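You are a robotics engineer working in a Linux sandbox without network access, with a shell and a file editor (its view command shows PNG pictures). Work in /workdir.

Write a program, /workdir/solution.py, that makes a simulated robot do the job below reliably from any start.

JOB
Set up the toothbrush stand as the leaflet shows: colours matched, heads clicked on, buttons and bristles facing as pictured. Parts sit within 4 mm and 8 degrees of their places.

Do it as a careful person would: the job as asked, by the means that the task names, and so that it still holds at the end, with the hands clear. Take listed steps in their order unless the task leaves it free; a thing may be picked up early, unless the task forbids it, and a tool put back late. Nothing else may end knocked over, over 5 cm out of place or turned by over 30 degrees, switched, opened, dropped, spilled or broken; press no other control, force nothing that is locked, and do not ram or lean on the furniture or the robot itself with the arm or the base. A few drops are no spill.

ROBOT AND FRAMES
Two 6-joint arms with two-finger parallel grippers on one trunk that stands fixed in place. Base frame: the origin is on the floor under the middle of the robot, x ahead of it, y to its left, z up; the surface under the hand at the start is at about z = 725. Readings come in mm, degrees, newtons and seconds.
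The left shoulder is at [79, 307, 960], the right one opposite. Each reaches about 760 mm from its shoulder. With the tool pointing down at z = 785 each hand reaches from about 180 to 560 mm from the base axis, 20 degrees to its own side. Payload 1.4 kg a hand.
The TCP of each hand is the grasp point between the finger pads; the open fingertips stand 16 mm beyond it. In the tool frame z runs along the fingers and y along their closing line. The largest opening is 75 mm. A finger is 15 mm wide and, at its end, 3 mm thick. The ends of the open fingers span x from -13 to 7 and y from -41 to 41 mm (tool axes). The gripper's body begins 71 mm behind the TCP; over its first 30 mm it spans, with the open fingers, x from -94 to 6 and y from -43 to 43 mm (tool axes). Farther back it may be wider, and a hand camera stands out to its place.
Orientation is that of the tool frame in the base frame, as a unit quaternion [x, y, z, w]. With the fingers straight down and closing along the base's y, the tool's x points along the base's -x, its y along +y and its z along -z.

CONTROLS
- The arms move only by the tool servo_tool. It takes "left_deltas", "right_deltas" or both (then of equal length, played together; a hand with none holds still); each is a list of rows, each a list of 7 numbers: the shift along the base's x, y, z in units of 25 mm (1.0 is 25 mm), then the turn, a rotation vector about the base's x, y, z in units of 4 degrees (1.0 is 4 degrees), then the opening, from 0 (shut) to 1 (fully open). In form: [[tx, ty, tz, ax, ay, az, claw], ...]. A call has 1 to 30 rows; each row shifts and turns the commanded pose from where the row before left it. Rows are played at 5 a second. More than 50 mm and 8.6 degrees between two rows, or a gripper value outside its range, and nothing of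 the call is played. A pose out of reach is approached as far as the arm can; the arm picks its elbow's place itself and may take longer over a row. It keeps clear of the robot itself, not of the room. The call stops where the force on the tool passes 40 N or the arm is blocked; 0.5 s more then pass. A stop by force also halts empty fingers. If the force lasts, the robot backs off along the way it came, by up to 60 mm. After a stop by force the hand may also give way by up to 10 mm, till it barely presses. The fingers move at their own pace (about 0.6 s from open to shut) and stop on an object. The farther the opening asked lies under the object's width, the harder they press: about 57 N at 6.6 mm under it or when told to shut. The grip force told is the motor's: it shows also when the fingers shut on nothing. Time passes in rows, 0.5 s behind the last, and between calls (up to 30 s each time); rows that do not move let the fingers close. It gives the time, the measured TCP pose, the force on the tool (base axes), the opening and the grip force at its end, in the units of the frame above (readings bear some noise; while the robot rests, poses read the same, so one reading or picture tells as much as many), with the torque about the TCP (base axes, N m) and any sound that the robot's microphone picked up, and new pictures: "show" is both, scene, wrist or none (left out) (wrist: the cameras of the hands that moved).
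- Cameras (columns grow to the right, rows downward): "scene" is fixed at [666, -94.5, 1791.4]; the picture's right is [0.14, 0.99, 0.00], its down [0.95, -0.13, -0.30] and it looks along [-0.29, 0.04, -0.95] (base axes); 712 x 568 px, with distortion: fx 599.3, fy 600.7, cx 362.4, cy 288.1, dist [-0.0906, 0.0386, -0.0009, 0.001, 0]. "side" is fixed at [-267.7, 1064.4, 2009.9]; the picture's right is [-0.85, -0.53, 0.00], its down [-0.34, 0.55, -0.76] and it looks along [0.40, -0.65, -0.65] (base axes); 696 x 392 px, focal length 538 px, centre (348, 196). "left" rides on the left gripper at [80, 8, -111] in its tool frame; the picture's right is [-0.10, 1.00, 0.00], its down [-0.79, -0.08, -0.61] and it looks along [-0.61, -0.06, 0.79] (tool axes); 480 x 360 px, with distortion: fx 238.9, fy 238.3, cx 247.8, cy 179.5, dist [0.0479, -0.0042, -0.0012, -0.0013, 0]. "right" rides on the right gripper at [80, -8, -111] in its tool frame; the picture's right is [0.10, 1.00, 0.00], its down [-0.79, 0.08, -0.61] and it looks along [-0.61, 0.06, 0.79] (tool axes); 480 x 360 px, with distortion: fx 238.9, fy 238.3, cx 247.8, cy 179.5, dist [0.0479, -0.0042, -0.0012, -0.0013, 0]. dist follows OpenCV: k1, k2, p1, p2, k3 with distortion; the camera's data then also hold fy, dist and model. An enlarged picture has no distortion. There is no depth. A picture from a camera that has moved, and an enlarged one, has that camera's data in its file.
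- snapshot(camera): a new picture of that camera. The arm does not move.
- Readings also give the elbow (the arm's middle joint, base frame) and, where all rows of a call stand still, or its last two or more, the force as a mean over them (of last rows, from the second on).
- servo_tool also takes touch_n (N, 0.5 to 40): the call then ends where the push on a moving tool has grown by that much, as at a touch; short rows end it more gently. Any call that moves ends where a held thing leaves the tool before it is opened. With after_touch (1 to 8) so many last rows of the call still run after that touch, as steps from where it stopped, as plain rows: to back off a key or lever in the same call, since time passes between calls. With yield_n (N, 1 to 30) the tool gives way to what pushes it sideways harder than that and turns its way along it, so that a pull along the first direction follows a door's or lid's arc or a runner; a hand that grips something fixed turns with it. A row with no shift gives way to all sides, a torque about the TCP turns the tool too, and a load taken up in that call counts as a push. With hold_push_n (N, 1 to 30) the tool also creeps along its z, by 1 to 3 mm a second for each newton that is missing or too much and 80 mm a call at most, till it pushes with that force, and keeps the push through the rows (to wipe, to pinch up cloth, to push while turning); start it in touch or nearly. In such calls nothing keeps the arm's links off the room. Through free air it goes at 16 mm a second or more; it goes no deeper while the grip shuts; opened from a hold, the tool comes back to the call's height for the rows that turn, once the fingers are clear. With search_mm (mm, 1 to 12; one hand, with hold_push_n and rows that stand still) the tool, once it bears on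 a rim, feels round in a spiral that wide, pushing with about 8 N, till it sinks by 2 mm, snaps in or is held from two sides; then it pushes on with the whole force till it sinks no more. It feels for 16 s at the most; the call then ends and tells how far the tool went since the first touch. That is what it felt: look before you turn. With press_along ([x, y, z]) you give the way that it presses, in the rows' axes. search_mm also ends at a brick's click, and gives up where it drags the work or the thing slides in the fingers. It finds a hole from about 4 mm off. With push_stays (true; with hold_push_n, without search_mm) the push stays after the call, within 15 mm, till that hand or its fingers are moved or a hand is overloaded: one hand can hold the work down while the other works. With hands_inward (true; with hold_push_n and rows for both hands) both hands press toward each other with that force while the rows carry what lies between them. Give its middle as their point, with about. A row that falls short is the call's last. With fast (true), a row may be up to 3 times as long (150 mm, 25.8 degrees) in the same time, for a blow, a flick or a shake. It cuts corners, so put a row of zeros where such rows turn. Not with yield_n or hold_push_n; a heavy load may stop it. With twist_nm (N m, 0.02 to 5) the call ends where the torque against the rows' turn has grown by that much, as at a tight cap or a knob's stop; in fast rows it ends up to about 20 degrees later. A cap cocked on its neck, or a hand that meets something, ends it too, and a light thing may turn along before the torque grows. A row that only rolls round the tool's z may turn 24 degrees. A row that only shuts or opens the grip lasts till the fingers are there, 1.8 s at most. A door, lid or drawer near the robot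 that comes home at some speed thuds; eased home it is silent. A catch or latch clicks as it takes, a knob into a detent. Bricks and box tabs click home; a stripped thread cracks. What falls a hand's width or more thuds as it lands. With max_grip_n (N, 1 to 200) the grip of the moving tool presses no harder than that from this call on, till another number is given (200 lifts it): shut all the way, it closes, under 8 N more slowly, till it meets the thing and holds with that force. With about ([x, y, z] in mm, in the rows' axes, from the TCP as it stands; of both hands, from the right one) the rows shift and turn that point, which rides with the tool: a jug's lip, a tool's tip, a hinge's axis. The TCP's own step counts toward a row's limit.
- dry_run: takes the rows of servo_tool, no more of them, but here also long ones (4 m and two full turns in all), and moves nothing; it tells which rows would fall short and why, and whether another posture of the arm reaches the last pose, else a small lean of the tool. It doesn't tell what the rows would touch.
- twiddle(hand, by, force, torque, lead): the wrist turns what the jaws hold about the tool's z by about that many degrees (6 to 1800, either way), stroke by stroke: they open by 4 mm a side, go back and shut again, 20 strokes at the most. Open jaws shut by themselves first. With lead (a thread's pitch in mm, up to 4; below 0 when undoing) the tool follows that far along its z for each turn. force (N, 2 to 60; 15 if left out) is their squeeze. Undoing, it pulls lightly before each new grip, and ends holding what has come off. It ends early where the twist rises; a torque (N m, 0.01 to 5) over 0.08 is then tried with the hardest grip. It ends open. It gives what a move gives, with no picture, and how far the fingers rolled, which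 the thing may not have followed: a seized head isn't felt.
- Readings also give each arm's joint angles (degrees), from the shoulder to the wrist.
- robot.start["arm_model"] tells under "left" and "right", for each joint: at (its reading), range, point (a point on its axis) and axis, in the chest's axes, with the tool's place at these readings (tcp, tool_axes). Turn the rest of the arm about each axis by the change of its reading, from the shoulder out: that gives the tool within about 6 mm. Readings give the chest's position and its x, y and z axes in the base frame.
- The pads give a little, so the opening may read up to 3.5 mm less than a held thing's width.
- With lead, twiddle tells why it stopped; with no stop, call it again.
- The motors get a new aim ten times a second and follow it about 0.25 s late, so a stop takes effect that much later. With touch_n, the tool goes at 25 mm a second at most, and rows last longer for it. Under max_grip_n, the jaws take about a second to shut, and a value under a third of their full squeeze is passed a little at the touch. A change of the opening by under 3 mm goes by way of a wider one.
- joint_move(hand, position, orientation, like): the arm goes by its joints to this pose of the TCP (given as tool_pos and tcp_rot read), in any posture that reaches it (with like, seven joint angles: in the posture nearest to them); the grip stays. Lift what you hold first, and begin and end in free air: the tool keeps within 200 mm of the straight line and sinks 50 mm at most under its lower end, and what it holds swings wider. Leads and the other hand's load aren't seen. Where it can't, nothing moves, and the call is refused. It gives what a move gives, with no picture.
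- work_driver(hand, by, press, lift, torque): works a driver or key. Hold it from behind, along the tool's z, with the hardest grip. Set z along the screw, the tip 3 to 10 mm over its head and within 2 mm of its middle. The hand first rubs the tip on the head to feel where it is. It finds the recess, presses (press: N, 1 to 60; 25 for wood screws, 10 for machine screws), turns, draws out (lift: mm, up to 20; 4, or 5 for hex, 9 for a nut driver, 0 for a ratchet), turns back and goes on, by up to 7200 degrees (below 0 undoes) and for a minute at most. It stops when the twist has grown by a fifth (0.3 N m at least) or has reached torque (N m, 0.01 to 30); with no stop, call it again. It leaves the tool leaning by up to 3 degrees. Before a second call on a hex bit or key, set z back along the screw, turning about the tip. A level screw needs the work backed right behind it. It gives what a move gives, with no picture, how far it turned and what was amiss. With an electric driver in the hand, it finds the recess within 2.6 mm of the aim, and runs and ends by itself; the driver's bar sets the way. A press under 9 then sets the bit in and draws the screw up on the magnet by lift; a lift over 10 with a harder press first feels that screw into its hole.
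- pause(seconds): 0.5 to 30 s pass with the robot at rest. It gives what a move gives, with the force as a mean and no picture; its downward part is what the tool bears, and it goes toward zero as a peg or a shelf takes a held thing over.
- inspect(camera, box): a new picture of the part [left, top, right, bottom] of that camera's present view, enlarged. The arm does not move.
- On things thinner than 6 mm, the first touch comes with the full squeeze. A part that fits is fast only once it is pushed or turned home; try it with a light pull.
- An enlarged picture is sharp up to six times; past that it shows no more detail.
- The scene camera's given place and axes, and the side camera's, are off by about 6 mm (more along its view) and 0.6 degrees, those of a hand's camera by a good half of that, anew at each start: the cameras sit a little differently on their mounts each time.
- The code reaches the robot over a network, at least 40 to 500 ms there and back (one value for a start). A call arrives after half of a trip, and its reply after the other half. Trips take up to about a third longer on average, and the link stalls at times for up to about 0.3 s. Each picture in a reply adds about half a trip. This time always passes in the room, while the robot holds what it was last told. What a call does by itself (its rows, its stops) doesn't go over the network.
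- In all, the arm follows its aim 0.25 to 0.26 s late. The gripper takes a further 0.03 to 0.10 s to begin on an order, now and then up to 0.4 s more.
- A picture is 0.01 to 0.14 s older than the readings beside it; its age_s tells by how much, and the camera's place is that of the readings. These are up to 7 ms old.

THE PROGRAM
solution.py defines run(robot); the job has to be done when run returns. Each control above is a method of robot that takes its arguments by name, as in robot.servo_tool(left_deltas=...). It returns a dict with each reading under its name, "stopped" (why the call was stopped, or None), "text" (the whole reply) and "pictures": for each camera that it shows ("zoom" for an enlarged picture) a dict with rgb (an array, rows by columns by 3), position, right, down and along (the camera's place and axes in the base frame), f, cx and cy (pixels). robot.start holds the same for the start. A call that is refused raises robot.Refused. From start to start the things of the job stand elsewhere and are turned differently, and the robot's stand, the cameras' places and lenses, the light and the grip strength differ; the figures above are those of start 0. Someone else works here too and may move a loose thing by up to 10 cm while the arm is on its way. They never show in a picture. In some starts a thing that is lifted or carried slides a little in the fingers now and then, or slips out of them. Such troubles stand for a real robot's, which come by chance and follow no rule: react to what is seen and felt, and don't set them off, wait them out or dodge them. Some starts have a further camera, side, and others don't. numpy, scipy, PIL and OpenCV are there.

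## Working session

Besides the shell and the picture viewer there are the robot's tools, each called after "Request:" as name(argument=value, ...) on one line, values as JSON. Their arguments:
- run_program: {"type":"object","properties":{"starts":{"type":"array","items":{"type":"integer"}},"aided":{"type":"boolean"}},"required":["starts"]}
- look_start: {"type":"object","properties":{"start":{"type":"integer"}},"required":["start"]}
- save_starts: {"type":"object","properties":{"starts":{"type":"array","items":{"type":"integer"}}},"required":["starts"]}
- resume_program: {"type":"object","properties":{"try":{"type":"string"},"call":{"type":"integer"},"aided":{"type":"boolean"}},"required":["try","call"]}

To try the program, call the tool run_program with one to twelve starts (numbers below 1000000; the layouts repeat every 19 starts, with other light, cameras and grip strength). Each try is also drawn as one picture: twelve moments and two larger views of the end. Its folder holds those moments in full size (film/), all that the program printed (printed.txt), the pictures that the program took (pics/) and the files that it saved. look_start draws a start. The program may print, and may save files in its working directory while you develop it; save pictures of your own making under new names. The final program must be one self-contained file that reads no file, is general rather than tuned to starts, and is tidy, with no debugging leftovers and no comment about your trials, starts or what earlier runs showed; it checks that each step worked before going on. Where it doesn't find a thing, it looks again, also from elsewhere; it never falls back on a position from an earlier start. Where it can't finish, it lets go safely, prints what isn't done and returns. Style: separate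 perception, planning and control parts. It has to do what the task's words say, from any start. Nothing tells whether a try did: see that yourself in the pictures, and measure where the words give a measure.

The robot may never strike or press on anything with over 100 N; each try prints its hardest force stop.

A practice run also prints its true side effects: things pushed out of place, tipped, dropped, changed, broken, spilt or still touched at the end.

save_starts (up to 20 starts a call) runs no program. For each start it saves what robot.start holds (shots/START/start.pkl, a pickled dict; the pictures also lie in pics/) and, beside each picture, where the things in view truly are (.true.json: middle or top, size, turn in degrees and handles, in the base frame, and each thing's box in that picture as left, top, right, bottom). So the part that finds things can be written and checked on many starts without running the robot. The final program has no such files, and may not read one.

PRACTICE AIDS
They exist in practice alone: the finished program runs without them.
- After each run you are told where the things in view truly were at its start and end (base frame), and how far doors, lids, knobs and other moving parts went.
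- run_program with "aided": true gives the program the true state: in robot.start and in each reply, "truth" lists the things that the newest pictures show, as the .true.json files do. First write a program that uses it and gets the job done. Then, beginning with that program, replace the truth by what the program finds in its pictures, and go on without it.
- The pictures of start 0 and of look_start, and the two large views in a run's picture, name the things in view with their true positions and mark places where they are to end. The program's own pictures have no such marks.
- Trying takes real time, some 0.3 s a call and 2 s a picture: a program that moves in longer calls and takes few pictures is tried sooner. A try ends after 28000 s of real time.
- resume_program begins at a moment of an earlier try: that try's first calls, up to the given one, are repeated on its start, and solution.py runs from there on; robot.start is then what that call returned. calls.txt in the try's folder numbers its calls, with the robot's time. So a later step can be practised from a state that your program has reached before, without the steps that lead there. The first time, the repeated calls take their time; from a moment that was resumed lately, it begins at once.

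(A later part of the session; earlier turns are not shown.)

```bash
cd /workdir; cat src/60_reach.py src/62_transfer.py src/64_stand.py
```

```text
# =====================================================================
# Planning, part 1: clearances, grasps and ways through the air.
# =====================================================================

FAR = 25.0                                  # clearances are not told apart beyond this
STRAIGHT_ELBOW = np.arctan2(FOREARM[1], FOREARM[0]) / DEG - 90
HEADINGS, TILTS = np.arange(0, 360, 10), np.arange(-90, 91, 10)
BACK_OFF = 45.0
LEVERS = np.array([9, 8, 6, 4, 3, 2])        # about how many mm the hand moves for a degree of each joint
OPEN, SHUT = 75.0, 0.0
# For each kind: width, opening for the approach, place of the axis along the pads, heights of the fingertips.
GRIPS = {'handle': (27, 41, 0, (54, 72, 92)), 'dispenser': (28, 42, 0, (44, 62, 82)),
         'beaker': (50, 66, 0, (32, 46, 58)), 'head': (13.6, 28, 11, (7.5,)), 'ring': (18, 32, 15, (1.8,)),
         'stand': (37.4, 52, 10, (STAND_FLOOR + 5, STAND_FLOOR + 11))}


def distances(points, solid, poses):
    """For each pose of a solid, its distance from the nearest of the points."""
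    result, reach = np.full(len(poses), FAR), solid.radius + FAR
    if len(poses):
        centres = apply(poses, solid.centre[None])[:, 0]
        points = points[((points > centres.min(0) - reach) & (points < centres.max(0) + reach)).all(1)]
        for first in range(0, len(poses), 400):
            rows, columns = np.nonzero(cdist(centres[first:first + 400], points) < reach)
            rows += first
            local = np.einsum('ni,nij->nj', points[columns] - poses[rows, :3, 3], poses[rows, :3, :3])
            np.minimum.at(result, rows, (local @ solid.bounds[:, :3].T + solid.bounds[:, 3]).max(1))
    return result


def cloud_of(placed):
    return np.vstack([np.zeros((0, 3))] + [apply(pose, solid.cloud) for solid, pose in placed])


def clearance(points, placed, floor=TABLE_Z):
    """How far solids at stacks of poses stay from the points and the floor. Fingertips may come 3 mm closer."""
    return np.min([np.minimum(distances(points, solid, poses), apply(poses, solid.points)[..., 2].min(1) - floor)
                   + 3 * (solid.colour == 'dark' and solid.traced) for solid, poses in placed], axis=0)


def strain(joints):
    """Cost of a posture: it grows toward the joints' ends and the straight elbow, and is inf too near them."""
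    low = np.maximum(JOINT_LOW, np.where(np.arange(6) == 2, STRAIGHT_ELBOW + 8, -180))
    room = np.minimum(joints - low, JOINT_HIGH - joints).min(-1)
    cost = np.square(np.maximum(1 - room / 20, 0)) + np.square(joints[..., 4:] / (90, 150)).sum(-1)
    return np.where(room > 3, cost, np.inf)


def crowding(gaps):
    return np.where(gaps > 4, 2 * np.square(np.maximum(1 - gaps / 16, 0)), np.inf)


@functools.cache
def grasps(kind):
    """Tool poses in a thing's frame, by heading, tilt and height, with the thing's axis between the pads."""
    _, _, along, heights = GRIPS[kind]
    across = (1 + 3.6 * np.clip(TILTS / 25, -1, 1)) * along / 15
    poses = turn('y', 180 - TILTS) @ shift(-across, 0, -along)
    tip = FINGER_SOLIDS[1][0].points
    lowest = apply(poses, tip[tip[:, 2] > 14])[..., 2].min(1)
    return turn('z', HEADINGS)[:, None, None] @ shift(z=np.array(heights) - lowest[:, None]) @ poses[:, None]


def retreats(tools, rise=None):
    """The poses along which the open hand comes and goes; with rise, also those of the lift."""
    poses = [tools @ shift(z=-back) for back in (0, BACK_OFF / 2, BACK_OFF)]
    return poses + ([] if rise is None else [shift(z=rise) @ tools])


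def hand_gaps(points, tools, opening):
    """How far the open hand stays from the points while it comes and goes."""
    return np.min([clearance(points, [(solid, poses) for solid in hand_solids('left')[:3]]
                             + placed_fingers(poses, opening), -np.inf) for poses in retreats(tools)], axis=0)


@functools.cache
def grasp_costs(kind, faced=True):
    """Cost of each grasp by itself: the hand must clear the thing, and the fingers its button or bristles."""
    (width, opening, *_), tools = GRIPS[kind], grasps(kind)
    solids = Thing(kind, COLOURS[0] if kind in ('handle', 'ring') else None).solids
    body = solids[:-1] if kind in ('handle', 'head') else solids
    gaps = hand_gaps(cloud_of([(solid, np.eye(4)) for solid in body]), tools[0].reshape(-1, 4, 4), opening + 2)
    costs = np.where(gaps > 3, 0, np.inf).reshape(tools.shape[1:3]) + np.zeros(tools.shape[:3])
    if kind in ('handle', 'head'):
        least = {'handle': 0.5, 'head': -2.6}[kind]
        gaps = np.min([distances(solids[-1].cloud, *item) for item in
                       placed_fingers(tools.reshape(-1, 4, 4), width - 2)], axis=0).reshape(costs.shape)
        gaps = gaps if faced else gaps.min(0)
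        costs += np.where(gaps > least, 0.3 * np.maximum(1 - (gaps - least) / 3, 0), np.inf)
    weight = 1.0 if kind in ('head', 'ring') else 0.5
    return costs + weight * np.minimum(np.square((TILTS - 18) / 28), 4)[:, None]


def reach_costs(hand, tools, rise):
    """What it takes to reach grasps at these tool poses, to come and go and to lift, if nothing is in the way."""
    return np.maximum(*(strain(hand.joints_for(poses)) for poses in (tools, shift(z=rise) @ tools)))


class Space:
    """The room in which one arm moves: the things and the other arm, but for the given ones."""

    def __init__(self, scene, name, *but):
        self.hand = scene.hands[name]
        self.points = cloud_of([item for node in (*scene.known(), scene.hands[OTHER[name]])
                                if not any(node.rides_on(left_out) for left_out in (self.hand, *but))
                                for item in node.placed()])

    def gaps(self, joints, opening, load=None):
        placed = self.hand.placed(joints, opening)
        tools = placed[len(ARM_SOLIDS)][1]
        carried = [(solid, tools @ load.local) for solid in load.solids] if load else []
        return clearance(self.points, placed + carried)

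    def costs(self, tools, opening, rise, costs):
        """Adds to the costs of grasps at these tool poses what it takes to reach them, come, go and lift."""
        costs, shape = np.array(costs, float).ravel(), np.shape(costs)
        joints = [self.hand.joints_for(poses) for poses in retreats(tools.reshape(-1, 4, 4), rise)]
        costs += np.max([strain(each) for each in joints], axis=0)
        gaps = np.full(len(costs), FAR)
        for each in joints:
            alive = np.isfinite(costs) & (gaps > 4)
            if alive.any():
                gaps[alive] = np.minimum(gaps[alive], self.gaps(each[alive], opening))
        return (costs + crowding(gaps)).reshape(shape)

    def _steps(self, corners):
        """Joint angles along straight lines between corners, close enough together to be checked."""
        pieces = [corners[:1]]
        for a, b in zip(corners, corners[1:]):
            count = int(np.abs(b - a) @ LEVERS / 14) + 1
            pieces.append(np.linspace(a, b, count + 1)[1:])
        return np.vstack(pieces)

    def _routes(self, ends):
        """Routes between two postures by corners above and behind them, the shortest first."""
        random, rises, corners = np.random.default_rng(0), np.array([25, 50, 80, 120, 170, 230]), []
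        for joints, tool in zip(ends, self.hand.frames_at(ends)[-1]):
            inward = unit((ARM_BASE[self.hand.name] - tool[:3, 3]) * (1, 1, 0))
            poses = np.vstack([frame(position=rises[:, None] * (UP + pull * inward)) @ tool for pull in (0, 0.7)]
                              + [tool @ shift(z=-rises[:4])])
            every = np.vstack([self.hand.joints_for(poses), joints + rises[1:, None] * (0, -0.12, 0, 0.04, 0, 0)])
            corners.append(np.vstack([joints, every[np.isfinite(strain(every))]]))
        routes = [np.array([ends[0], a, b, ends[1]]) for a in corners[0] for b in corners[1]]
        for _ in range(300):
            a, b = (each[random.integers(len(each))] for each in corners)
            middle = (a + b) / 2 + random.normal((0, -12, 0, 0, 0, 0), (12, 15, 15, 20, 15, 15))
            if np.isfinite(strain(middle)):
                routes.append(np.array([ends[0], a, middle, b, ends[1]]))
        return sorted(routes, key=lambda route: norm(np.diff(route, axis=0) * LEVERS).sum() + 60 * len(route))

    def way(self, goal, opening):
        """Joint angles along a short way to the goal that keeps a margin, except where its ends do not.
        They lie farther apart where there is room."""
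        ends = np.array([self.hand.joints, goal])
        places, least = self.hand.frames_at(ends)[-1][:, :3, 3], self.gaps(ends, opening, self.hand.held)
        routes = self._routes(ends)
        for margin, slope, tries in ((FAR - 1, 0.25, 120), (12, 0.15, len(routes))):
            for route in routes[:tries]:
                steps = self._steps(route)
                apart = cdist(self.hand.frames_at(steps)[-1][:, :3, 3], places)
                need = np.minimum(margin, (least - 2.5 + slope * apart).min(1))
                if len(steps) > 8 and (self.gaps(steps[2::6], opening, self.hand.held) < need[2::6]).any():
                    continue
                gaps = self.gaps(steps, opening, self.hand.held)
                if (gaps >= need).all():
                    roomy = (ndimage.minimum_filter1d(gaps, 7) > FAR - 1) & (apart[:, 1] > 0)
                    return steps[~roomy | (np.arange(len(steps)) % 3 == 0)]
        return None


def viewpoint(scene, name, points, shown, ranges, wish):
    """Joint angles from which a hand's camera sees points on the shown things, from a distance within the ranges.
    wish gives the cost of each direction from the points to the camera."""
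    hand, mount, random = scene.hands[name], scene.cameras[name].local, np.random.default_rng(scene.count)
    azimuth, slope, distance = random.uniform((-180, 15, ranges[0]), (180, 90, ranges[1]), (3000, 3)).T
    sight = tool_pose((0, 0, 0), azimuth, slope)[:, :3, 2]
    tools = tool_pose((0, 0, 0), azimuth + random.normal(0, 18, 3000), slope - 38 + random.normal(0, 14, 3000))
    tools[:, :3, 3] = points.mean(0) - distance[:, None] * sight - tools[:, :3, :3] @ mount[:3, 3]
    joints = hand.joints_for(tools)
    costs = strain(joints) + wish(-sight) + distance / 300 + np.nan_to_num(norm((joints - hand.joints) * LEVERS)) / 1500
    order = np.argsort(costs)[:min(300, np.isfinite(costs).sum())]
    if not len(order):
        return None
    order = order[Space(scene, name).gaps(joints[order], OPEN) > FAR - 1]
    placed, best = scene.solids(hand, *shown), (np.inf, None)
    for index in order[:60]:
        if costs[index] < best[0]:
            share = scene.clear_share(name, tools[index] @ mount, points, placed + hand.placed(joints[index], OPEN)[2:])
            if share > 0.25:
                best = min(best, (costs[index] + 4 * (1 - share), joints[index]), key=lambda option: option[0])
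    return best[1]


# =====================================================================
# Planning, part 2: which hand takes a part how, and where it sets it down.
# =====================================================================

RELAY = 3.0                                 # the cost of setting a part down on the way and taking it anew
LIFT = 26.0                                 # frees a part from its cup or peg


class Place:
    """Where a thing is set down: a pose in a base's frame (None: the room), entered from depth above it."""

    def __init__(self, base, local, depth=0.0):
        self.base, self.local, self.depth = base, local, depth

    @property
    def pose(self):
        return self.local if self.base is None else self.base.pose @ self.local

    def turned(self, yaw):
        return Place(self.base, self.local @ turn('z', yaw), self.depth)


def leaflet_steps(things):
    """The leaflet's steps in their order, each as the seats of its parts."""
    def socket(colour):
        return Place(things['stand'], shift(SOCKET_X[colour], 0, STAND_FLOOR), SOCKET_TOP - STAND_FLOOR)

    def neck(colour, z):
        return Place(things[f'{colour} handle'], shift(z=z), HANDLE_TOP - z)

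    heads = [thing for thing in things.values() if thing.kind == 'head']
    return [{things[f'{colour} handle']: socket(colour) for colour in COLOURS},
            {things[f'{colour} ring']: neck(colour, SHOULDER_Z) for colour in COLOURS},
            {head: neck(colour, NECK_Z) for head, colour in zip(heads, COLOURS)},
            {things['dispenser']: socket('white')},
            {things['beaker']: Place(things['stand'], shift(PEG_X, 0, STAND_FLOOR), PEG_TOP - STAND_FLOOR)}]


def turned_costs(costs):
    """From the costs of grasps on a thing, those on the same thing turned by each of the headings."""
    return np.stack([np.roll(costs, -step, 0) for step in range(len(HEADINGS))])


class Transfer:
    """The ways to bring a part to its seat: at once, or by a free spot on the table. With no seat the part is
    only put aside, away from the points that are to be kept clear."""

    def __init__(self, scene, thing, seat, keep_clear=np.zeros((0, 3))):
        self.scene, self.thing, self.seat, self.keep_clear = scene, thing, seat, keep_clear
        self.spaces = {name: Space(scene, name, thing, scene.hands[OTHER[name]]) for name in HANDS}
        self.grasps, self.own = grasps(thing.kind), grasp_costs(thing.kind, thing.faced)

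    def _costs(self, name, place, tools, own=0.0, checked=True):
        """Costs of tool poses in the part's frame while it is at a place."""
        space, tools, rise = self.spaces[name], place.pose @ tools, max(place.depth + 8, LIFT)
        if not checked:
            return own + reach_costs(space.hand, tools, rise)
        return space.costs(tools, GRIPS[self.thing.kind][1], rise, own + np.zeros(tools.shape[:-2]))

    def _seat_costs(self):
        if self.seat is None:
            return dict.fromkeys(HANDS, self.own)
        costs = {name: self._costs(name, self.seat, self.grasps, self.own) for name in HANDS}
        return {name: each.min(0) + np.zeros(each.shape) if self.thing.round else each for name, each in costs.items()}

    def _onward(self, spot, checked):
        """By the yaw at which the part stands on a spot: the cost of bringing it to its seat from there."""
        usable = np.where(np.isfinite(self.own).any(0), 0, np.inf)
        there = {name: self._costs(name, spot, self.grasps, usable, checked) for name in HANDS}
        direct = np.min([(turned_costs(there[name]) + self._seat_costs[name]).min((1, 2, 3)) for name in HANDS], 0)
        again = np.min([(turned_costs(there[name]) + self.own).min((1, 2, 3)) for name in HANDS], 0)
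        return np.minimum(direct, again + 2 * RELAY + min(costs.min() for costs in self._seat_costs.values()))

    def _spots(self):
        """Places on the table with room around them, each with the cost of its narrowness."""
        points = np.array([(x, y, TABLE_Z) for x in range(240, 640, 45) for y in range(-450, 451, 45)])
        radius = self.thing.solids[0].points[:, 0].max()
        taken = np.vstack([self.spaces['left'].points, self.keep_clear])
        room = np.minimum(KDTree(taken[:, :2]).query(points[:, :2])[0], self.scene.inland(points))
        return [(Place(None, shift(*point)), np.square(max(1 - gap / 90, 0)))
                for point, gap in zip(points, room - radius) if gap > 30]

    def _best(self, tools, sources):
        """Cost, hand, grasp and place, from the costs of taking the part by tool poses turned through the headings."""
        def choice(place, onward, extra, checked=True):
            options = []
            for name, source in sources.items():
                usable = np.where(np.isfinite(source).any(0), 0, np.inf)
                if place is self.seat and not self.thing.round:
                    usable = np.where(np.isfinite(source), 0, np.inf)
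                total = turned_costs(self._costs(name, place, tools, usable, checked)) + source
                total += onward[:, None, None, None] + extra
                step, *index = np.unravel_index(total.argmin(), total.shape)
                options.append((total.min(), name, tools[tuple(index)], place.turned(HEADINGS[step])))
            return min(options, key=lambda option: option[0])

        best = (np.inf, None, None, None)
        if self.seat is not None:
            best = choice(self.seat, np.where(self.thing.round | (HEADINGS == 0), 0, np.inf), 0)
        if best[0] > RELAY + min(source.min() for source in sources.values()) + 0.6:
            spots = [(choice(spot, self._onward(spot, False), RELAY + narrow, False)[0], spot, narrow)
                     for spot, narrow in self._spots()]
            for hope, spot, narrow in sorted(spots, key=lambda item: item[0])[:12]:
                if hope < best[0] - 0.3:
                    best = min(best, choice(spot, self._onward(spot, True), RELAY + narrow), key=lambda item: item[0])
        return best

    def sources(self):
        here = Place(None, self.thing.pose)
        return {name: self._costs(name, here, self.grasps, self.own) for name in HANDS}

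    def taking(self):
        """For a part at rest: cost, hand, and the tool's pose in the part's frame."""
        return self._best(self.grasps, self.sources())[:3]

    def setting(self):
        """For a part in the hand: cost and place."""
        tools = turn('z', HEADINGS)[:, None, None] @ inverse(self.thing.local)
        cost, _, _, place = self._best(tools, {self.thing.parent.name: np.where(HEADINGS == 0, 0, np.inf)[:, None, None]})
        return cost, place
# =====================================================================
# Planning, part 3: where the stand should be for the hands to reach its
# seats, and how it is slid there. Table poses are (x, y, yaw).
# =====================================================================

DRAG, HOPELESS = 4.0, 25.0                  # the costs of one slide, and of a part that can't be fitted
STAND_RIM = np.array([(x, y, 0) for x in np.linspace(-152.5, 152.5, 21) for y in np.linspace(-40, 40, 7)
                      if abs(x) > 152 or abs(y) > 39])


def on_table(places):
    return shift(places[..., 0], places[..., 1], TABLE_Z) @ turn('z', places[..., 2])


def table_pose(pose):
    return np.r_[pose[:2, 3], yaw_of(pose)]


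def sweep(a, b, count):
    """Poses from table pose a to b, turning the shorter way."""
    change = b - a
    change[..., 2] = wrap(change[..., 2])
    return on_table(a + np.linspace(0, 1, count)[:, None] * change[..., None, :])


def job_costs(scene, seats, open_parts, poses):
    """For each pose of the stand, about what it costs to fit the open parts."""
    stand, total = scene.things['stand'], np.zeros(len(poses))
    fitted = {stand: np.eye(4)}
    few = np.s_[1::2, np.isin(TILTS, (0, 20, 30, 40, 50, 60))]
    for thing, seat in seats.items():
        local = fitted[seat.base] @ seat.local
        if thing in open_parts and thing.known:
            transfer = Transfer(scene, thing, seat)
            tools, own = (local @ transfer.grasps[few]).reshape(-1, 4, 4), transfer.own[few].ravel()
            around = cloud_of([(solid, pose) for each, pose in fitted.items() for solid in each.solids])
            own = own + crowding(hand_gaps(around, tools, GRIPS[thing.kind][1]))
            alive, sources, options = np.isfinite(own), transfer.sources(), []
            easiest = min(HOPELESS / 2, *(costs.min() for costs in sources.values()))
            for name, source in sources.items():
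                source = (source.min(0) + np.zeros(source.shape) if thing.round else source)[few].ravel()[alive]
                lifted = shift(z=seat.depth + 8) @ poses[:, None] @ tools[alive]
                target = own[alive] + strain(scene.hands[name].joints_for(lifted))
                options.append((target + np.minimum(source, easiest + RELAY + 0.6)).min(1, initial=HOPELESS))
            total += np.min(options, axis=0)
        fitted[thing] = local
    return total


class Slides:
    """A roadmap of stand poses, joined by straight slides over the table."""

    def __init__(self, scene, seats, open_parts):
        self.scene, self.stand = scene, scene.things['stand']
        others = [thing for thing in scene.known() if not thing.rides_on(self.stand)]
        self.loose = [thing for thing in others if thing.kind in GRIPS and thing.parent is None
                      and thing.kind != 'handle']
        grid = np.stack(np.meshgrid(PLAN_X, PLAN_Y, indexing='ij'), -1)
        self.maps = []
        for group in [[thing for thing in others if thing not in self.loose]] + [[thing] for thing in self.loose]:
            points = cloud_of([item for thing in group for item in thing.placed()])
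            self.maps.append(KDTree(points[:, :2]).query(grid, distance_upper_bound=60)[0].clip(0, 60))
        self.maps[0] = np.minimum(self.maps[0], scene.inland(grid))
        self.maps = np.stack(self.maps, -1).astype(np.float32)

        here, random = table_pose(self.stand.pose), np.random.default_rng(0)
        places = np.vstack([random.normal(here, (70, 70, 35), (1500, 3)),
                            random.uniform((260, -250, -180), (620, 250, 180), (3000, 3))])
        places = places[self._room(on_table(places))[:, 0] > 18]
        self.places = np.vstack([here, random.permutation(places)[:300]])
        self.jobs = job_costs(scene, seats, open_parts, on_table(self.places))
        self.jobs += 2 * np.square(np.maximum(1 - self._room(on_table(self.places))[:, 0] / 45, 0))

    def _room(self, poses):
        """How far the stand at these poses is from the fixed things and from each loose part."""
        cells = ((apply(poses, STAND_RIM)[..., :2] - (PLAN_X[0], PLAN_Y[0])) / 5).round().astype(int)
        cells = cells.clip(0, np.array(self.maps.shape[:2]) - 1)
        return self.maps[cells[..., 0], cells[..., 1]].min(-2)

    def _blocked(self, start, goals):
        """For slides from one place to others: whether the fixed things, and each loose part, are in the way."""
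        room = self._room(sweep(self.places[start], self.places[goals], 21))
        return room.min(-2) < np.minimum(room[..., 0, :] - 2, 15).clip(1, None)

    def grasp(self, start, goal, *gone):
        """Cost, hand and the tool's pose in the stand's frame for one slide; the given parts will be gone."""
        poses = sweep(self.places[start], self.places[goal], 9)
        sockets = np.array([x for colour, x in SOCKET_X.items()])
        tools = (shift(sockets)[:, None, None, None] @ grasps('stand')[:, (TILTS >= 0) & (TILTS <= 60)]).reshape(-1, 4, 4)
        own = np.square(tools[:, 0, 3] / 150) + 0.5 * np.square((np.arccos(-tools[:, 2, 2]) / DEG - 15) / 28)
        own += 0.3 * crowding(hand_gaps(cloud_of([
            (solid, inverse(self.stand.pose) @ pose) for thing in self.scene.known() if thing.rides_on(self.stand)
            for solid, pose in thing.placed()]), tools, GRIPS['stand'][1]))
        options = []
        for name, hand in self.scene.hands.items():
            space = Space(self.scene, name, self.stand, self.scene.hands[OTHER[name]], *gone)
            joints = hand.joints_for(poses[:, None] @ tools)
            costs = own + strain(joints).max(0) + np.where(np.abs(np.diff(joints, axis=0)).max((0, 2)) < 60, 0, np.inf)
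            costs[np.argsort(costs)[60:]] = np.inf
            for pose in poses[::2]:
                costs = np.maximum(costs, space.costs(pose @ tools, GRIPS['stand'][1], LIFT, np.where(
                    np.isfinite(costs), own, np.inf)))
            options.append((costs.min(), name, tools[costs.argmin()]))
        return min(options, key=lambda option: option[0])

    def best(self):
        """The slides worth making, each as its start, its goal and the parts that must be put aside first."""
        every = np.arange(len(self.places))
        if self.jobs[0] < self.jobs.min() + DRAG:
            return []
        blocked = np.ones((len(every), len(every), self.maps.shape[-1]), bool)
        blocked[0] = self._blocked(0, every)
        goals = np.argsort(self.jobs)[:40]
        for start in every[1:]:
            blocked[start, goals] = self._blocked(start, goals)
        change = self.places[:, None] - self.places
        edges = DRAG + norm(change[..., :2]) / 500 + np.square(wrap(change[..., 2]) / 120)
        edges = np.where(blocked[..., 0], np.inf, edges + RELAY * blocked[..., 1:].sum(-1))
        checked = set()
        for _ in range(40):
            costs, before = dijkstra(np.where(np.isfinite(edges), edges, 0), indices=0, return_predecessors=True)
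            path = [int((costs + self.jobs).argmin())]
            while path[0]:
                path.insert(0, int(before[path[0]]))
            slides = [(a, b, [thing for thing, hit in zip(self.loose, blocked[a, b, 1:]) if hit])
                      for a, b in zip(path, path[1:])]
            fresh = [slide for slide in slides if slide[:2] not in checked]
            if not fresh:
                return slides
            for a, b, gone in fresh:
                checked.add((a, b))
                edges[a, b] += max(self.grasp(a, b, *gone)[0] - 1.5, 0)
        return slides

    def swept(self, slides):
        return np.vstack([apply(sweep(self.places[a], self.places[b], 21), STAND_RIM).reshape(-1, 3)
                          for a, b, _ in slides])
```

```bash
cd /workdir; cat src/70_driver.py src/80_worker.py
```

```text
# =====================================================================
# Control, part 1: the driver turns postures and true tool poses into rows,
# and hands every reply to the scene.
# =====================================================================

STIFFNESS = np.array([80, 80, 80, 10, 10, 10]) * 1000.0     # of the joints, N mm per radian
FRICTION = np.array([0.06, 0.33, 0.14, 0.14, 0.1, 0.1])     # degrees by which each joint trails its aim


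class Trouble(Exception):
    """A step did not go as planned."""


class Driver:
    def __init__(self, robot, scene):
        self.robot, self.scene, self.reply = robot, scene, robot.start
        self.aim = {name: hand.reading for name, hand in scene.hands.items()}
        self.goal = {name: hand.joints for name, hand in scene.hands.items()}
        self.claw = {name: hand.opening for name, hand in scene.hands.items()}
        self.heading = {name: np.zeros(6) for name in HANDS}        # which way each joint last went
        self.sag = {name: np.zeros((2, 3)) for name in HANDS}       # shift and turn that the aim must be ahead

    def _command(self, name, joints, force):
        """The aim that brings the motors to these angles and pushes with a force (N, base axes) at the TCP."""
        self.heading[name] = (self.heading[name] + (joints - self.goal[name]) / 0.15).clip(-1, 1)
        self.goal[name] = joints
        torques = arm_jacobian(name, joints)[:3].T @ (arm_frames(name, joints)[-1][:3, :3].T @ force)
        ahead = self.heading[name] * FRICTION + torques / STIFFNESS / DEG
        return moved(arm_frames(name, joints + ahead)[-1], *self.sag[name])

    def _rows(self, name, postures, pace, force):
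        rows, claw = [], float(np.clip(self.claw[name] / OPEN, 0, 1))
        for joints in postures:
            aim = self._command(name, joints, force)
            offset, rotation = gap_between(self.aim[name], aim)
            count = int(max(norm(offset) / pace, norm(rotation) / np.clip(pace / 4, 2, 8)) + 0.999) or 1
            rows += [[*map(float, offset / count / 25), *map(float, rotation / count / 4), claw]] * count
            self.aim[name] = aim
        return rows + [[0.0] * 6 + [claw]]

    def play(self, paths, pace=45.0, force=np.zeros(3), free=True, **options):
        """Takes one hand or both through postures, at most pace mm a row. In free air the sag is learnt."""
        rows = {name: self._rows(name, postures, pace, force) for name, postures in paths.items()}
        length, short, self.heard = max(map(len, rows.values())), False, ''
        rows = {name: part + part[-1:] * (length - len(part)) for name, part in rows.items()}
        for first in range(0, length, 30):
            self.reply = self.robot.servo_tool(
                **{f'{name}_deltas': part[first:first + 30] for name, part in rows.items()}, **options)
            self.scene.read(self.reply)
            self.heard += ' '.join(line for line in self.reply['text'].split('\n') if 'heard' in line)
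            if self.reply['stopped'] or 'measured one' in self.reply['text'] or 'out of reach' in self.reply['text']:
                short = True
                break
        for name in paths:
            hand = self.scene.hands[name]
            if short:
                self.aim[name], self.goal[name] = hand.reading, hand.joints
            elif free:
                miss = np.array(gap_between(hand.reading, arm_frames(name, self.goal[name])[-1]))
                self.sag[name] = (self.sag[name] + miss * (0.9 if norm(miss[0]) > 3 else 0.55)).clip(-20, 20)
        if self.reply['stopped'] or (short and first + 30 < length):
            raise Trouble(self.reply['stopped'] or 'the arm fell short of its way')

    def move(self, name, poses, pace, **options):
        """Takes the tool through true poses."""
        postures = self.scene.hands[name].joints_for(np.array(poses))
        if np.isnan(postures).any():
            raise Trouble(f'a pose is out of the {name} arm\'s reach')
        self.play({name: postures}, pace, **options)

    def grip(self, name, opening):
        self.claw[name] = opening
        self.play({name: []}, free=False)
        return self.scene.hands[name].opening

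    def look(self, camera):
        self.scene.lenses[camera] = picture = self.robot.snapshot(camera=camera)['pictures'][camera]
        self.scene.see(camera, picture)

    def look_closely(self, camera, points, search=False):
        """An enlarged picture of these points, if the camera has them in view."""
        lens = self.scene.lenses[camera]
        seen = apply(inverse(self.scene.cameras[camera].pose), points)
        if seen[:, 2].min() < 20:
            return
        size = np.array(lens['rgb'].shape[1::-1])
        pixels = ((lens['cx'], lens['cy']) + lens['f'] * seen[:, :2] / seen[:, 2:]).clip(0, size)
        if np.ptp(pixels, axis=0).min() < 2:
            return
        half = size * np.clip((np.ptp(pixels, axis=0) / size).max() / 2 + 0.03, 1 / 12, 1 / 3)
        middle = ((pixels.min(0) + pixels.max(0)) / 2).clip(half, size - half)
        reply = self.robot.inspect(camera=camera, box=[int(v) for v in (*(middle - half), *(middle + half))])
        self.scene.see(camera, reply['pictures']['zoom'], enlarged=True, search=search)


# =====================================================================
# Control, part 2: the skills. Each checks its result and raises Trouble if
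# it did not work.
# =====================================================================

SIDE = {'left': 1, 'right': -1}
# Places of the left hand as (x, y, z, heading, tilt), above everything on the table; the right one mirrors them.
PARKED = (230, 500, 1030, 45, 20)
ROUND_VIEWS = [(330, 150, 1010, -25, 5), (300, 380, 1010, 10, 0), (321, 300, 1020, 0, 20)]
# For each kind: how exactly (mm) it is brought over its seat, and the push (N) that takes it home.
FITS = {'handle': (1.0, 3), 'dispenser': (1.0, 3), 'beaker': (1.3, 2), 'ring': (0.7, 2), 'head': (0.6, 13)}
PECKS = [(0, 0), (0, 0), (1.8, 0), (-1.8, 0), (0, 1.8), (0, -1.8), (3.4, 0), (-3.4, 0)]


def posture(name, x, y, z, heading, tilt):
    return arm_joints(name, tool_pose((x, SIDE[name] * y, z), SIDE[name] * heading, tilt))[0]


class Worker:
    def __init__(self, robot):
        self.scene = Scene(robot.start)
        self.driver, self.hands, self.belief = Driver(robot, self.scene), self.scene.hands, self.scene.belief
        self.fixed_cameras = [camera for camera in self.scene.cameras if camera not in HANDS]
        self.snapped = set()
        for camera in ('scene', *HANDS):
            self.scene.see(camera, robot.start['pictures'][camera])

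    # ----- getting about -----

    def way(self, name, goal):
        hand = self.hands[name]
        if np.isnan(goal).any():
            raise Trouble(f'a pose is out of the {name} arm\'s reach')
        opening = hand.opening if hand.held else max(hand.opening, self.driver.claw[name])
        way = Space(self.scene, name).way(goal, opening)
        if way is None and not self.parked(OTHER[name]):
            self.park(OTHER[name], ask=False)
            way = Space(self.scene, name).way(goal, opening)
        if way is None:
            raise Trouble(f'no free way for the {name} arm')
        return way

    def parked(self, name):
        return np.abs(self.hands[name].joints - posture(name, *PARKED)).max() < 5

    def park(self, name, ask=True):
        if not self.parked(name):
            goal = posture(name, *PARKED)
            way = self.way(name, goal) if ask else Space(self.scene, name).way(goal, self.hands[name].opening)
            if way is not None:
                self.driver.play({name: way})

    def make_room(self, name, pose):
        """Parks the other arm if it is near this hand's work."""
        other, joints = self.hands[OTHER[name]], self.hands[name].joints_for(pose[None])
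        alone = Space(self.scene, name, *self.scene.known())
        if norm(other.pose[:3, 3] - pose[:3, 3]) < 220 or not alone.gaps(np.nan_to_num(joints), OPEN)[0] > FAR - 1:
            self.park(other.name)

    def approach(self, name, goal, watched):
        """Goes to a pose that depends on the watched things, and looks at them once more before it gets there."""
        hand = self.hands[name]
        for _ in range(3):
            pose, count = goal(), self.scene.count
            self.make_room(name, pose)
            way = self.way(name, hand.joints_for(pose))
            far = np.nonzero(norm(hand.frames_at(way)[-1][:, :3, 3] - pose[:3, 3]) > 70)[0]
            halt = far[-1] + 2 if len(far) else 0
            if halt:
                self.driver.play({name: way[:halt]})
                self.check_hold(name)
            self.driver.look(name)
            self.check_seen(watched, count)
            offset, rotation = gap_between(pose, goal())
            if norm(offset) < 14 and norm(rotation) < 6:
                rest = moved(hand.frames_at(way[halt:])[-1], offset)
                return self.driver.move(name, [*rest[:-1], goal()], 30)
        raise Trouble('the goal keeps moving')

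    # ----- looking -----

    def look_around(self):
        """Both hands look over the whole table, and so do the fixed cameras."""
        if self.scene.edges is not None:
            for name in HANDS:
                self.park(name)
        for name, hand in self.hands.items():
            if not hand.held:
                self.driver.claw[name] = SHUT
        for view in (*ROUND_VIEWS, PARKED):
            self.driver.play({name: [posture(name, *view)] for name in HANDS}, 40)
            for camera in self.fixed_cameras if view is PARKED else HANDS:
                self.driver.look(camera)
        if not self.scene.things['leaflet'].known:
            self.scene.find_table()
            self.scene.find_leaflet()

    def look_at(self, thing, wish):
        """Brings a free hand's camera to a clear view of the thing."""
        points = apply(thing.pose, np.vstack([solid.centre for solid in thing.solids]))
        for name in sorted(HANDS, key=lambda name: norm(ARM_BASE[name] - points[0])):
            joints = None if self.hands[name].held else viewpoint(self.scene, name, points, [thing], (170, 420), wish)
            if joints is not None:
                self.driver.claw[name] = OPEN
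                self.driver.play({name: self.way(name, joints)})
                self.driver.look(name)
                self.driver.look_closely(name, thing.span(), search=True)
                return name
        return None

    def second_view(self, name, points, shown):
        """Has the other hand's camera watch the points from across this hand's line of sight."""
        other, cameras, middle = OTHER[name], self.scene.cameras, points.mean(0)
        first = unit((cameras[name].pose[:3, 3] - middle) * (1, 1, 0))
        second = cameras[other].pose[:3, 3] - middle
        share = self.scene.clear_share(other, cameras[other].pose, points, self.scene.solids(*shown))
        if share < 0.6 or norm(second) > 520 or abs(unit(second) @ first) > 0.7:
            joints = viewpoint(self.scene, other, points, shown, (300, 520),
                               lambda ways: 2 * np.square(ways @ first) + np.square(ways[:, 2]))
            way = None if joints is None else Space(self.scene, other).way(joints, OPEN)
            if way is None:
                return []
            self.driver.claw[other] = OPEN
            self.driver.play({other: way})
        self.driver.look(other)
        return [other]

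    def check_seen(self, things, since):
        for thing in things:
            if thing.lost and thing.missed > since:
                raise Trouble(f'the {thing.name} is not where it was')

    def align(self, name, goal, cameras, focus, tolerance, height, tries):
        """Looks closely and corrects until the tool is within the tolerance sideways, and in height."""
        hand = self.hands[name]
        for attempt in range(tries + 1):
            for camera in cameras:
                self.driver.look_closely(camera, focus())
            offset, rotation = gap_between(hand.pose, goal())
            if norm(offset) > 16 or norm(rotation) > 12:
                raise Trouble('the work has shifted')
            if attempt == tries or (norm(offset[:2]) < tolerance and abs(offset[2]) < height and norm(rotation) < 1.5):
                return
            self.driver.move(name, [goal()], 8)

    # ----- taking -----

    def check_hold(self, name):
        hand = self.hands[name]
        if hand.held and hand.opening < GRIPS[hand.held.kind][0] - 8:
            raise Trouble(f'the {hand.held.name} is no longer in the fingers')

    def grasp(self, thing, name, grasp):
        """Closes the fingers on a thing with the tool at this pose in its frame."""
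        hand, (width, opening, *_), count = self.hands[name], GRIPS[thing.kind], self.scene.count
        attitude = yaw_of(thing.pose)

        def goal(back=0.0):
            pose = thing.pose
            if thing.round:
                pose = pose @ turn('z', attitude - yaw_of(pose))
            return pose @ grasp @ shift(z=-back)

        def focus():
            return thing.span() if thing.kind != 'stand' else apply(goal(), 30 * np.vstack([np.eye(3), -np.eye(3)]))

        self.driver.claw[name] = opening
        self.approach(name, lambda: goal(BACK_OFF), [thing])
        try:
            self.driver.look(name)
            self.align(name, lambda: goal(BACK_OFF), [name], focus, 2.5, 5, 2)
            if thing.lost or thing.seen <= count:
                thing.missed = self.scene.count
                raise Trouble(f'the {thing.name} is not where it was')
            self.driver.move(name, [goal(BACK_OFF / 2), goal()], 9)
            self.align(name, goal, [name], focus, 1.2, 1.3 if thing.kind in ('ring', 'head') else 3, 2)
            self.check_seen([thing], count)
            if not -8 < self.driver.grip(name, SHUT) - width < 3:
                self.belief.loosen(thing, thing.slack())
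                raise Trouble(f'the fingers did not close well on the {thing.name}')
        except Trouble:
            self.withdraw(name, opening)
            raise
        self.belief.hang(thing, hand)
        self.belief.loosen(thing, thing.slack() / 16)
        hand.held = thing
        self.snapped.discard(thing)

    def take(self, thing, name, grasp):
        self.grasp(thing, name, grasp)
        start = self.hands[name].pose
        self.driver.move(name, [moved(start, LIFT * part * UP) for part in (0.3, 0.6, 1)], 6)
        self.check_hold(name)
        self.belief.loosen(thing, thing.slack() / 16)
        self.driver.look_closely(name, thing.span())

    def withdraw(self, name, opening):
        """Opens the fingers and draws them back from between things."""
        hand = self.hands[name]
        self.driver.grip(name, opening)
        postures = hand.joints_for(hand.pose @ shift(z=-np.linspace(0, BACK_OFF, 6)[1:]))
        self.driver.play({name: postures[np.isfinite(strain(postures))]}, 10)

    # ----- setting down -----

    def relax(self, name):
        """Takes all push off the tool."""
        self.driver.play({name: [self.hands[name].joints]}, 8, free=False)

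    def release(self, name, base):
        hand = self.hands[name]
        thing, opening = hand.held, GRIPS[hand.held.kind][1]
        self.relax(name)
        self.belief.hang(thing, base)
        self.belief.loosen(thing, spread(1.5, 2.5, 2, 3))
        hand.held = None
        self.withdraw(name, opening)
        if base is None:
            self.scene.settle(thing)
        thing.missed = self.scene.count
        thing.seen = min(thing.seen, thing.missed - 1)
        self.driver.look(name)
        self.driver.look_closely(name, thing.span())

    def put(self, thing, place):
        name = thing.parent.name
        hand, watched = self.hands[name], [place.base] if place.base else []
        attitude = yaw_of(place.pose @ inverse(thing.local))

        def goal(height, aside=(0, 0, 0)):
            pose = place.pose
            if thing.round:
                pose = pose @ turn('z', attitude - yaw_of(pose @ inverse(thing.local)))
            return moved(pose @ shift(z=height) @ inverse(thing.local), aside)

        self.belief.loosen(thing, thing.slack() / 16)
        self.approach(name, lambda: goal(place.depth + 22), watched)
        self.check_hold(name)
        self.driver.look(name)
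        if place.base is None:
            self.align(name, lambda: goal(22), [name], thing.span, 6, 6, 1)
            self.driver.move(name, [goal(10), goal(0)], 4, free=False)
            self.driver.move(name, [goal(0)], 4, force=-2.5 * UP, free=False)
        else:
            try:
                self.insert(thing, place, goal)
            except Trouble:
                if hand.opening > GRIPS[thing.kind][0] - 8:
                    rise = (goal(place.depth + 12) - hand.pose)[2, 3]
                    self.driver.move(name, [moved(hand.pose, max(rise, 0) * part * UP) for part in (0.3, 0.6, 1)], 6)
                raise
        self.release(name, place.base)

    def insert(self, thing, place, goal):
        """Lowers the held thing into its seat. Where it bears on the rim, it is lifted and tried again beside."""
        name, depth, (tolerance, push) = thing.parent.name, place.depth, FITS[thing.kind]
        hand, count, cameras = self.hands[name], self.scene.count, [name]

        def height():
            return (inverse(place.pose) @ thing.pose)[2, 3]

        def focus():
            seat = apply(place.pose, np.array([(x, y, -12) for x in (-14, 14) for y in (-14, 14)]))
            return np.vstack([thing.span(high=30), seat])

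        if thing.kind in ('ring', 'head'):
            points = np.vstack([apply(place.pose, np.outer((-20, -10, 0, 8, 16), UP)), thing.pose[:3, 3]])
            cameras = self.second_view(name, points, [thing, place.base]) + cameras
        forward = unit(np.cross(hand.pose[:3, 1], UP))
        for along, across in PECKS:
            aside = along * forward + across * np.cross(UP, forward)
            self.driver.move(name, [goal(depth + 7, aside)], 6)
            self.align(name, lambda: goal(depth + 7, aside), cameras, focus, tolerance, 3.5, 4)
            self.check_seen([place.base], count)
            self.driver.move(name, [goal(depth, aside), goal(depth - 10, aside)], 3, free=False)
            if height() > depth - 5.5:
                self.driver.move(name, [goal(depth - 10, aside)], 4, force=-2.5 * UP, free=False)
            self.check_hold(name)
            if height() < depth - 5.5 and self.press_home(thing, lambda: goal(0, aside), height, push):
                return
            self.relax(name)
            self.driver.move(name, [moved(hand.pose, (depth + 7 - height()) * UP)], 5, free=False)
            self.belief.loosen(thing, thing.slack() / 16)
        raise Trouble(f'the {thing.name} does not go into its seat')

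    def press_home(self, thing, goal, height, push):
        name = thing.parent.name
        self.driver.move(name, [goal()], 4, free=False)
        for force in (push, 1.5 * push):
            if thing.kind == 'head' and 'snap' in self.driver.heard:
                break
            self.driver.move(name, [goal()], 4, force=-force * UP, free=False)
            if thing.kind != 'head' and height() < 4:
                return True
        if thing.kind == 'head' and 'snap' in self.driver.heard:
            self.snapped.add(thing)
        return thing in self.snapped

    # ----- sliding the stand -----

    def slide(self, name, grasp, goal):
        """Slides the stand over the table to a table pose."""
        stand, hand = self.scene.things['stand'], self.hands[name]
        self.grasp(stand, name, grasp)
        try:
            for _ in range(2):
                poses = sweep(table_pose(stand.pose), goal, 13)
                self.driver.move(name, poses[1:] @ inverse(poses[0]) @ hand.pose, 12, free=False)
                self.belief.loosen(stand, stand.slack() / 4)
                self.driver.look(name)
                miss = goal - table_pose(stand.pose)
                if norm(miss[:2]) < 12 and abs(wrap(miss[2])) < 5:
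                    break
        finally:
            self.release(name, None)

    def recover(self):
        """After trouble: notes what is no longer in the fingers."""
        for name, hand in self.hands.items():
            if hand.held and self.driver.grip(name, SHUT) < GRIPS[hand.held.kind][0] - 8:
                self.belief.hang(hand.held, None)
                hand.held.known, hand.held = False, None
```

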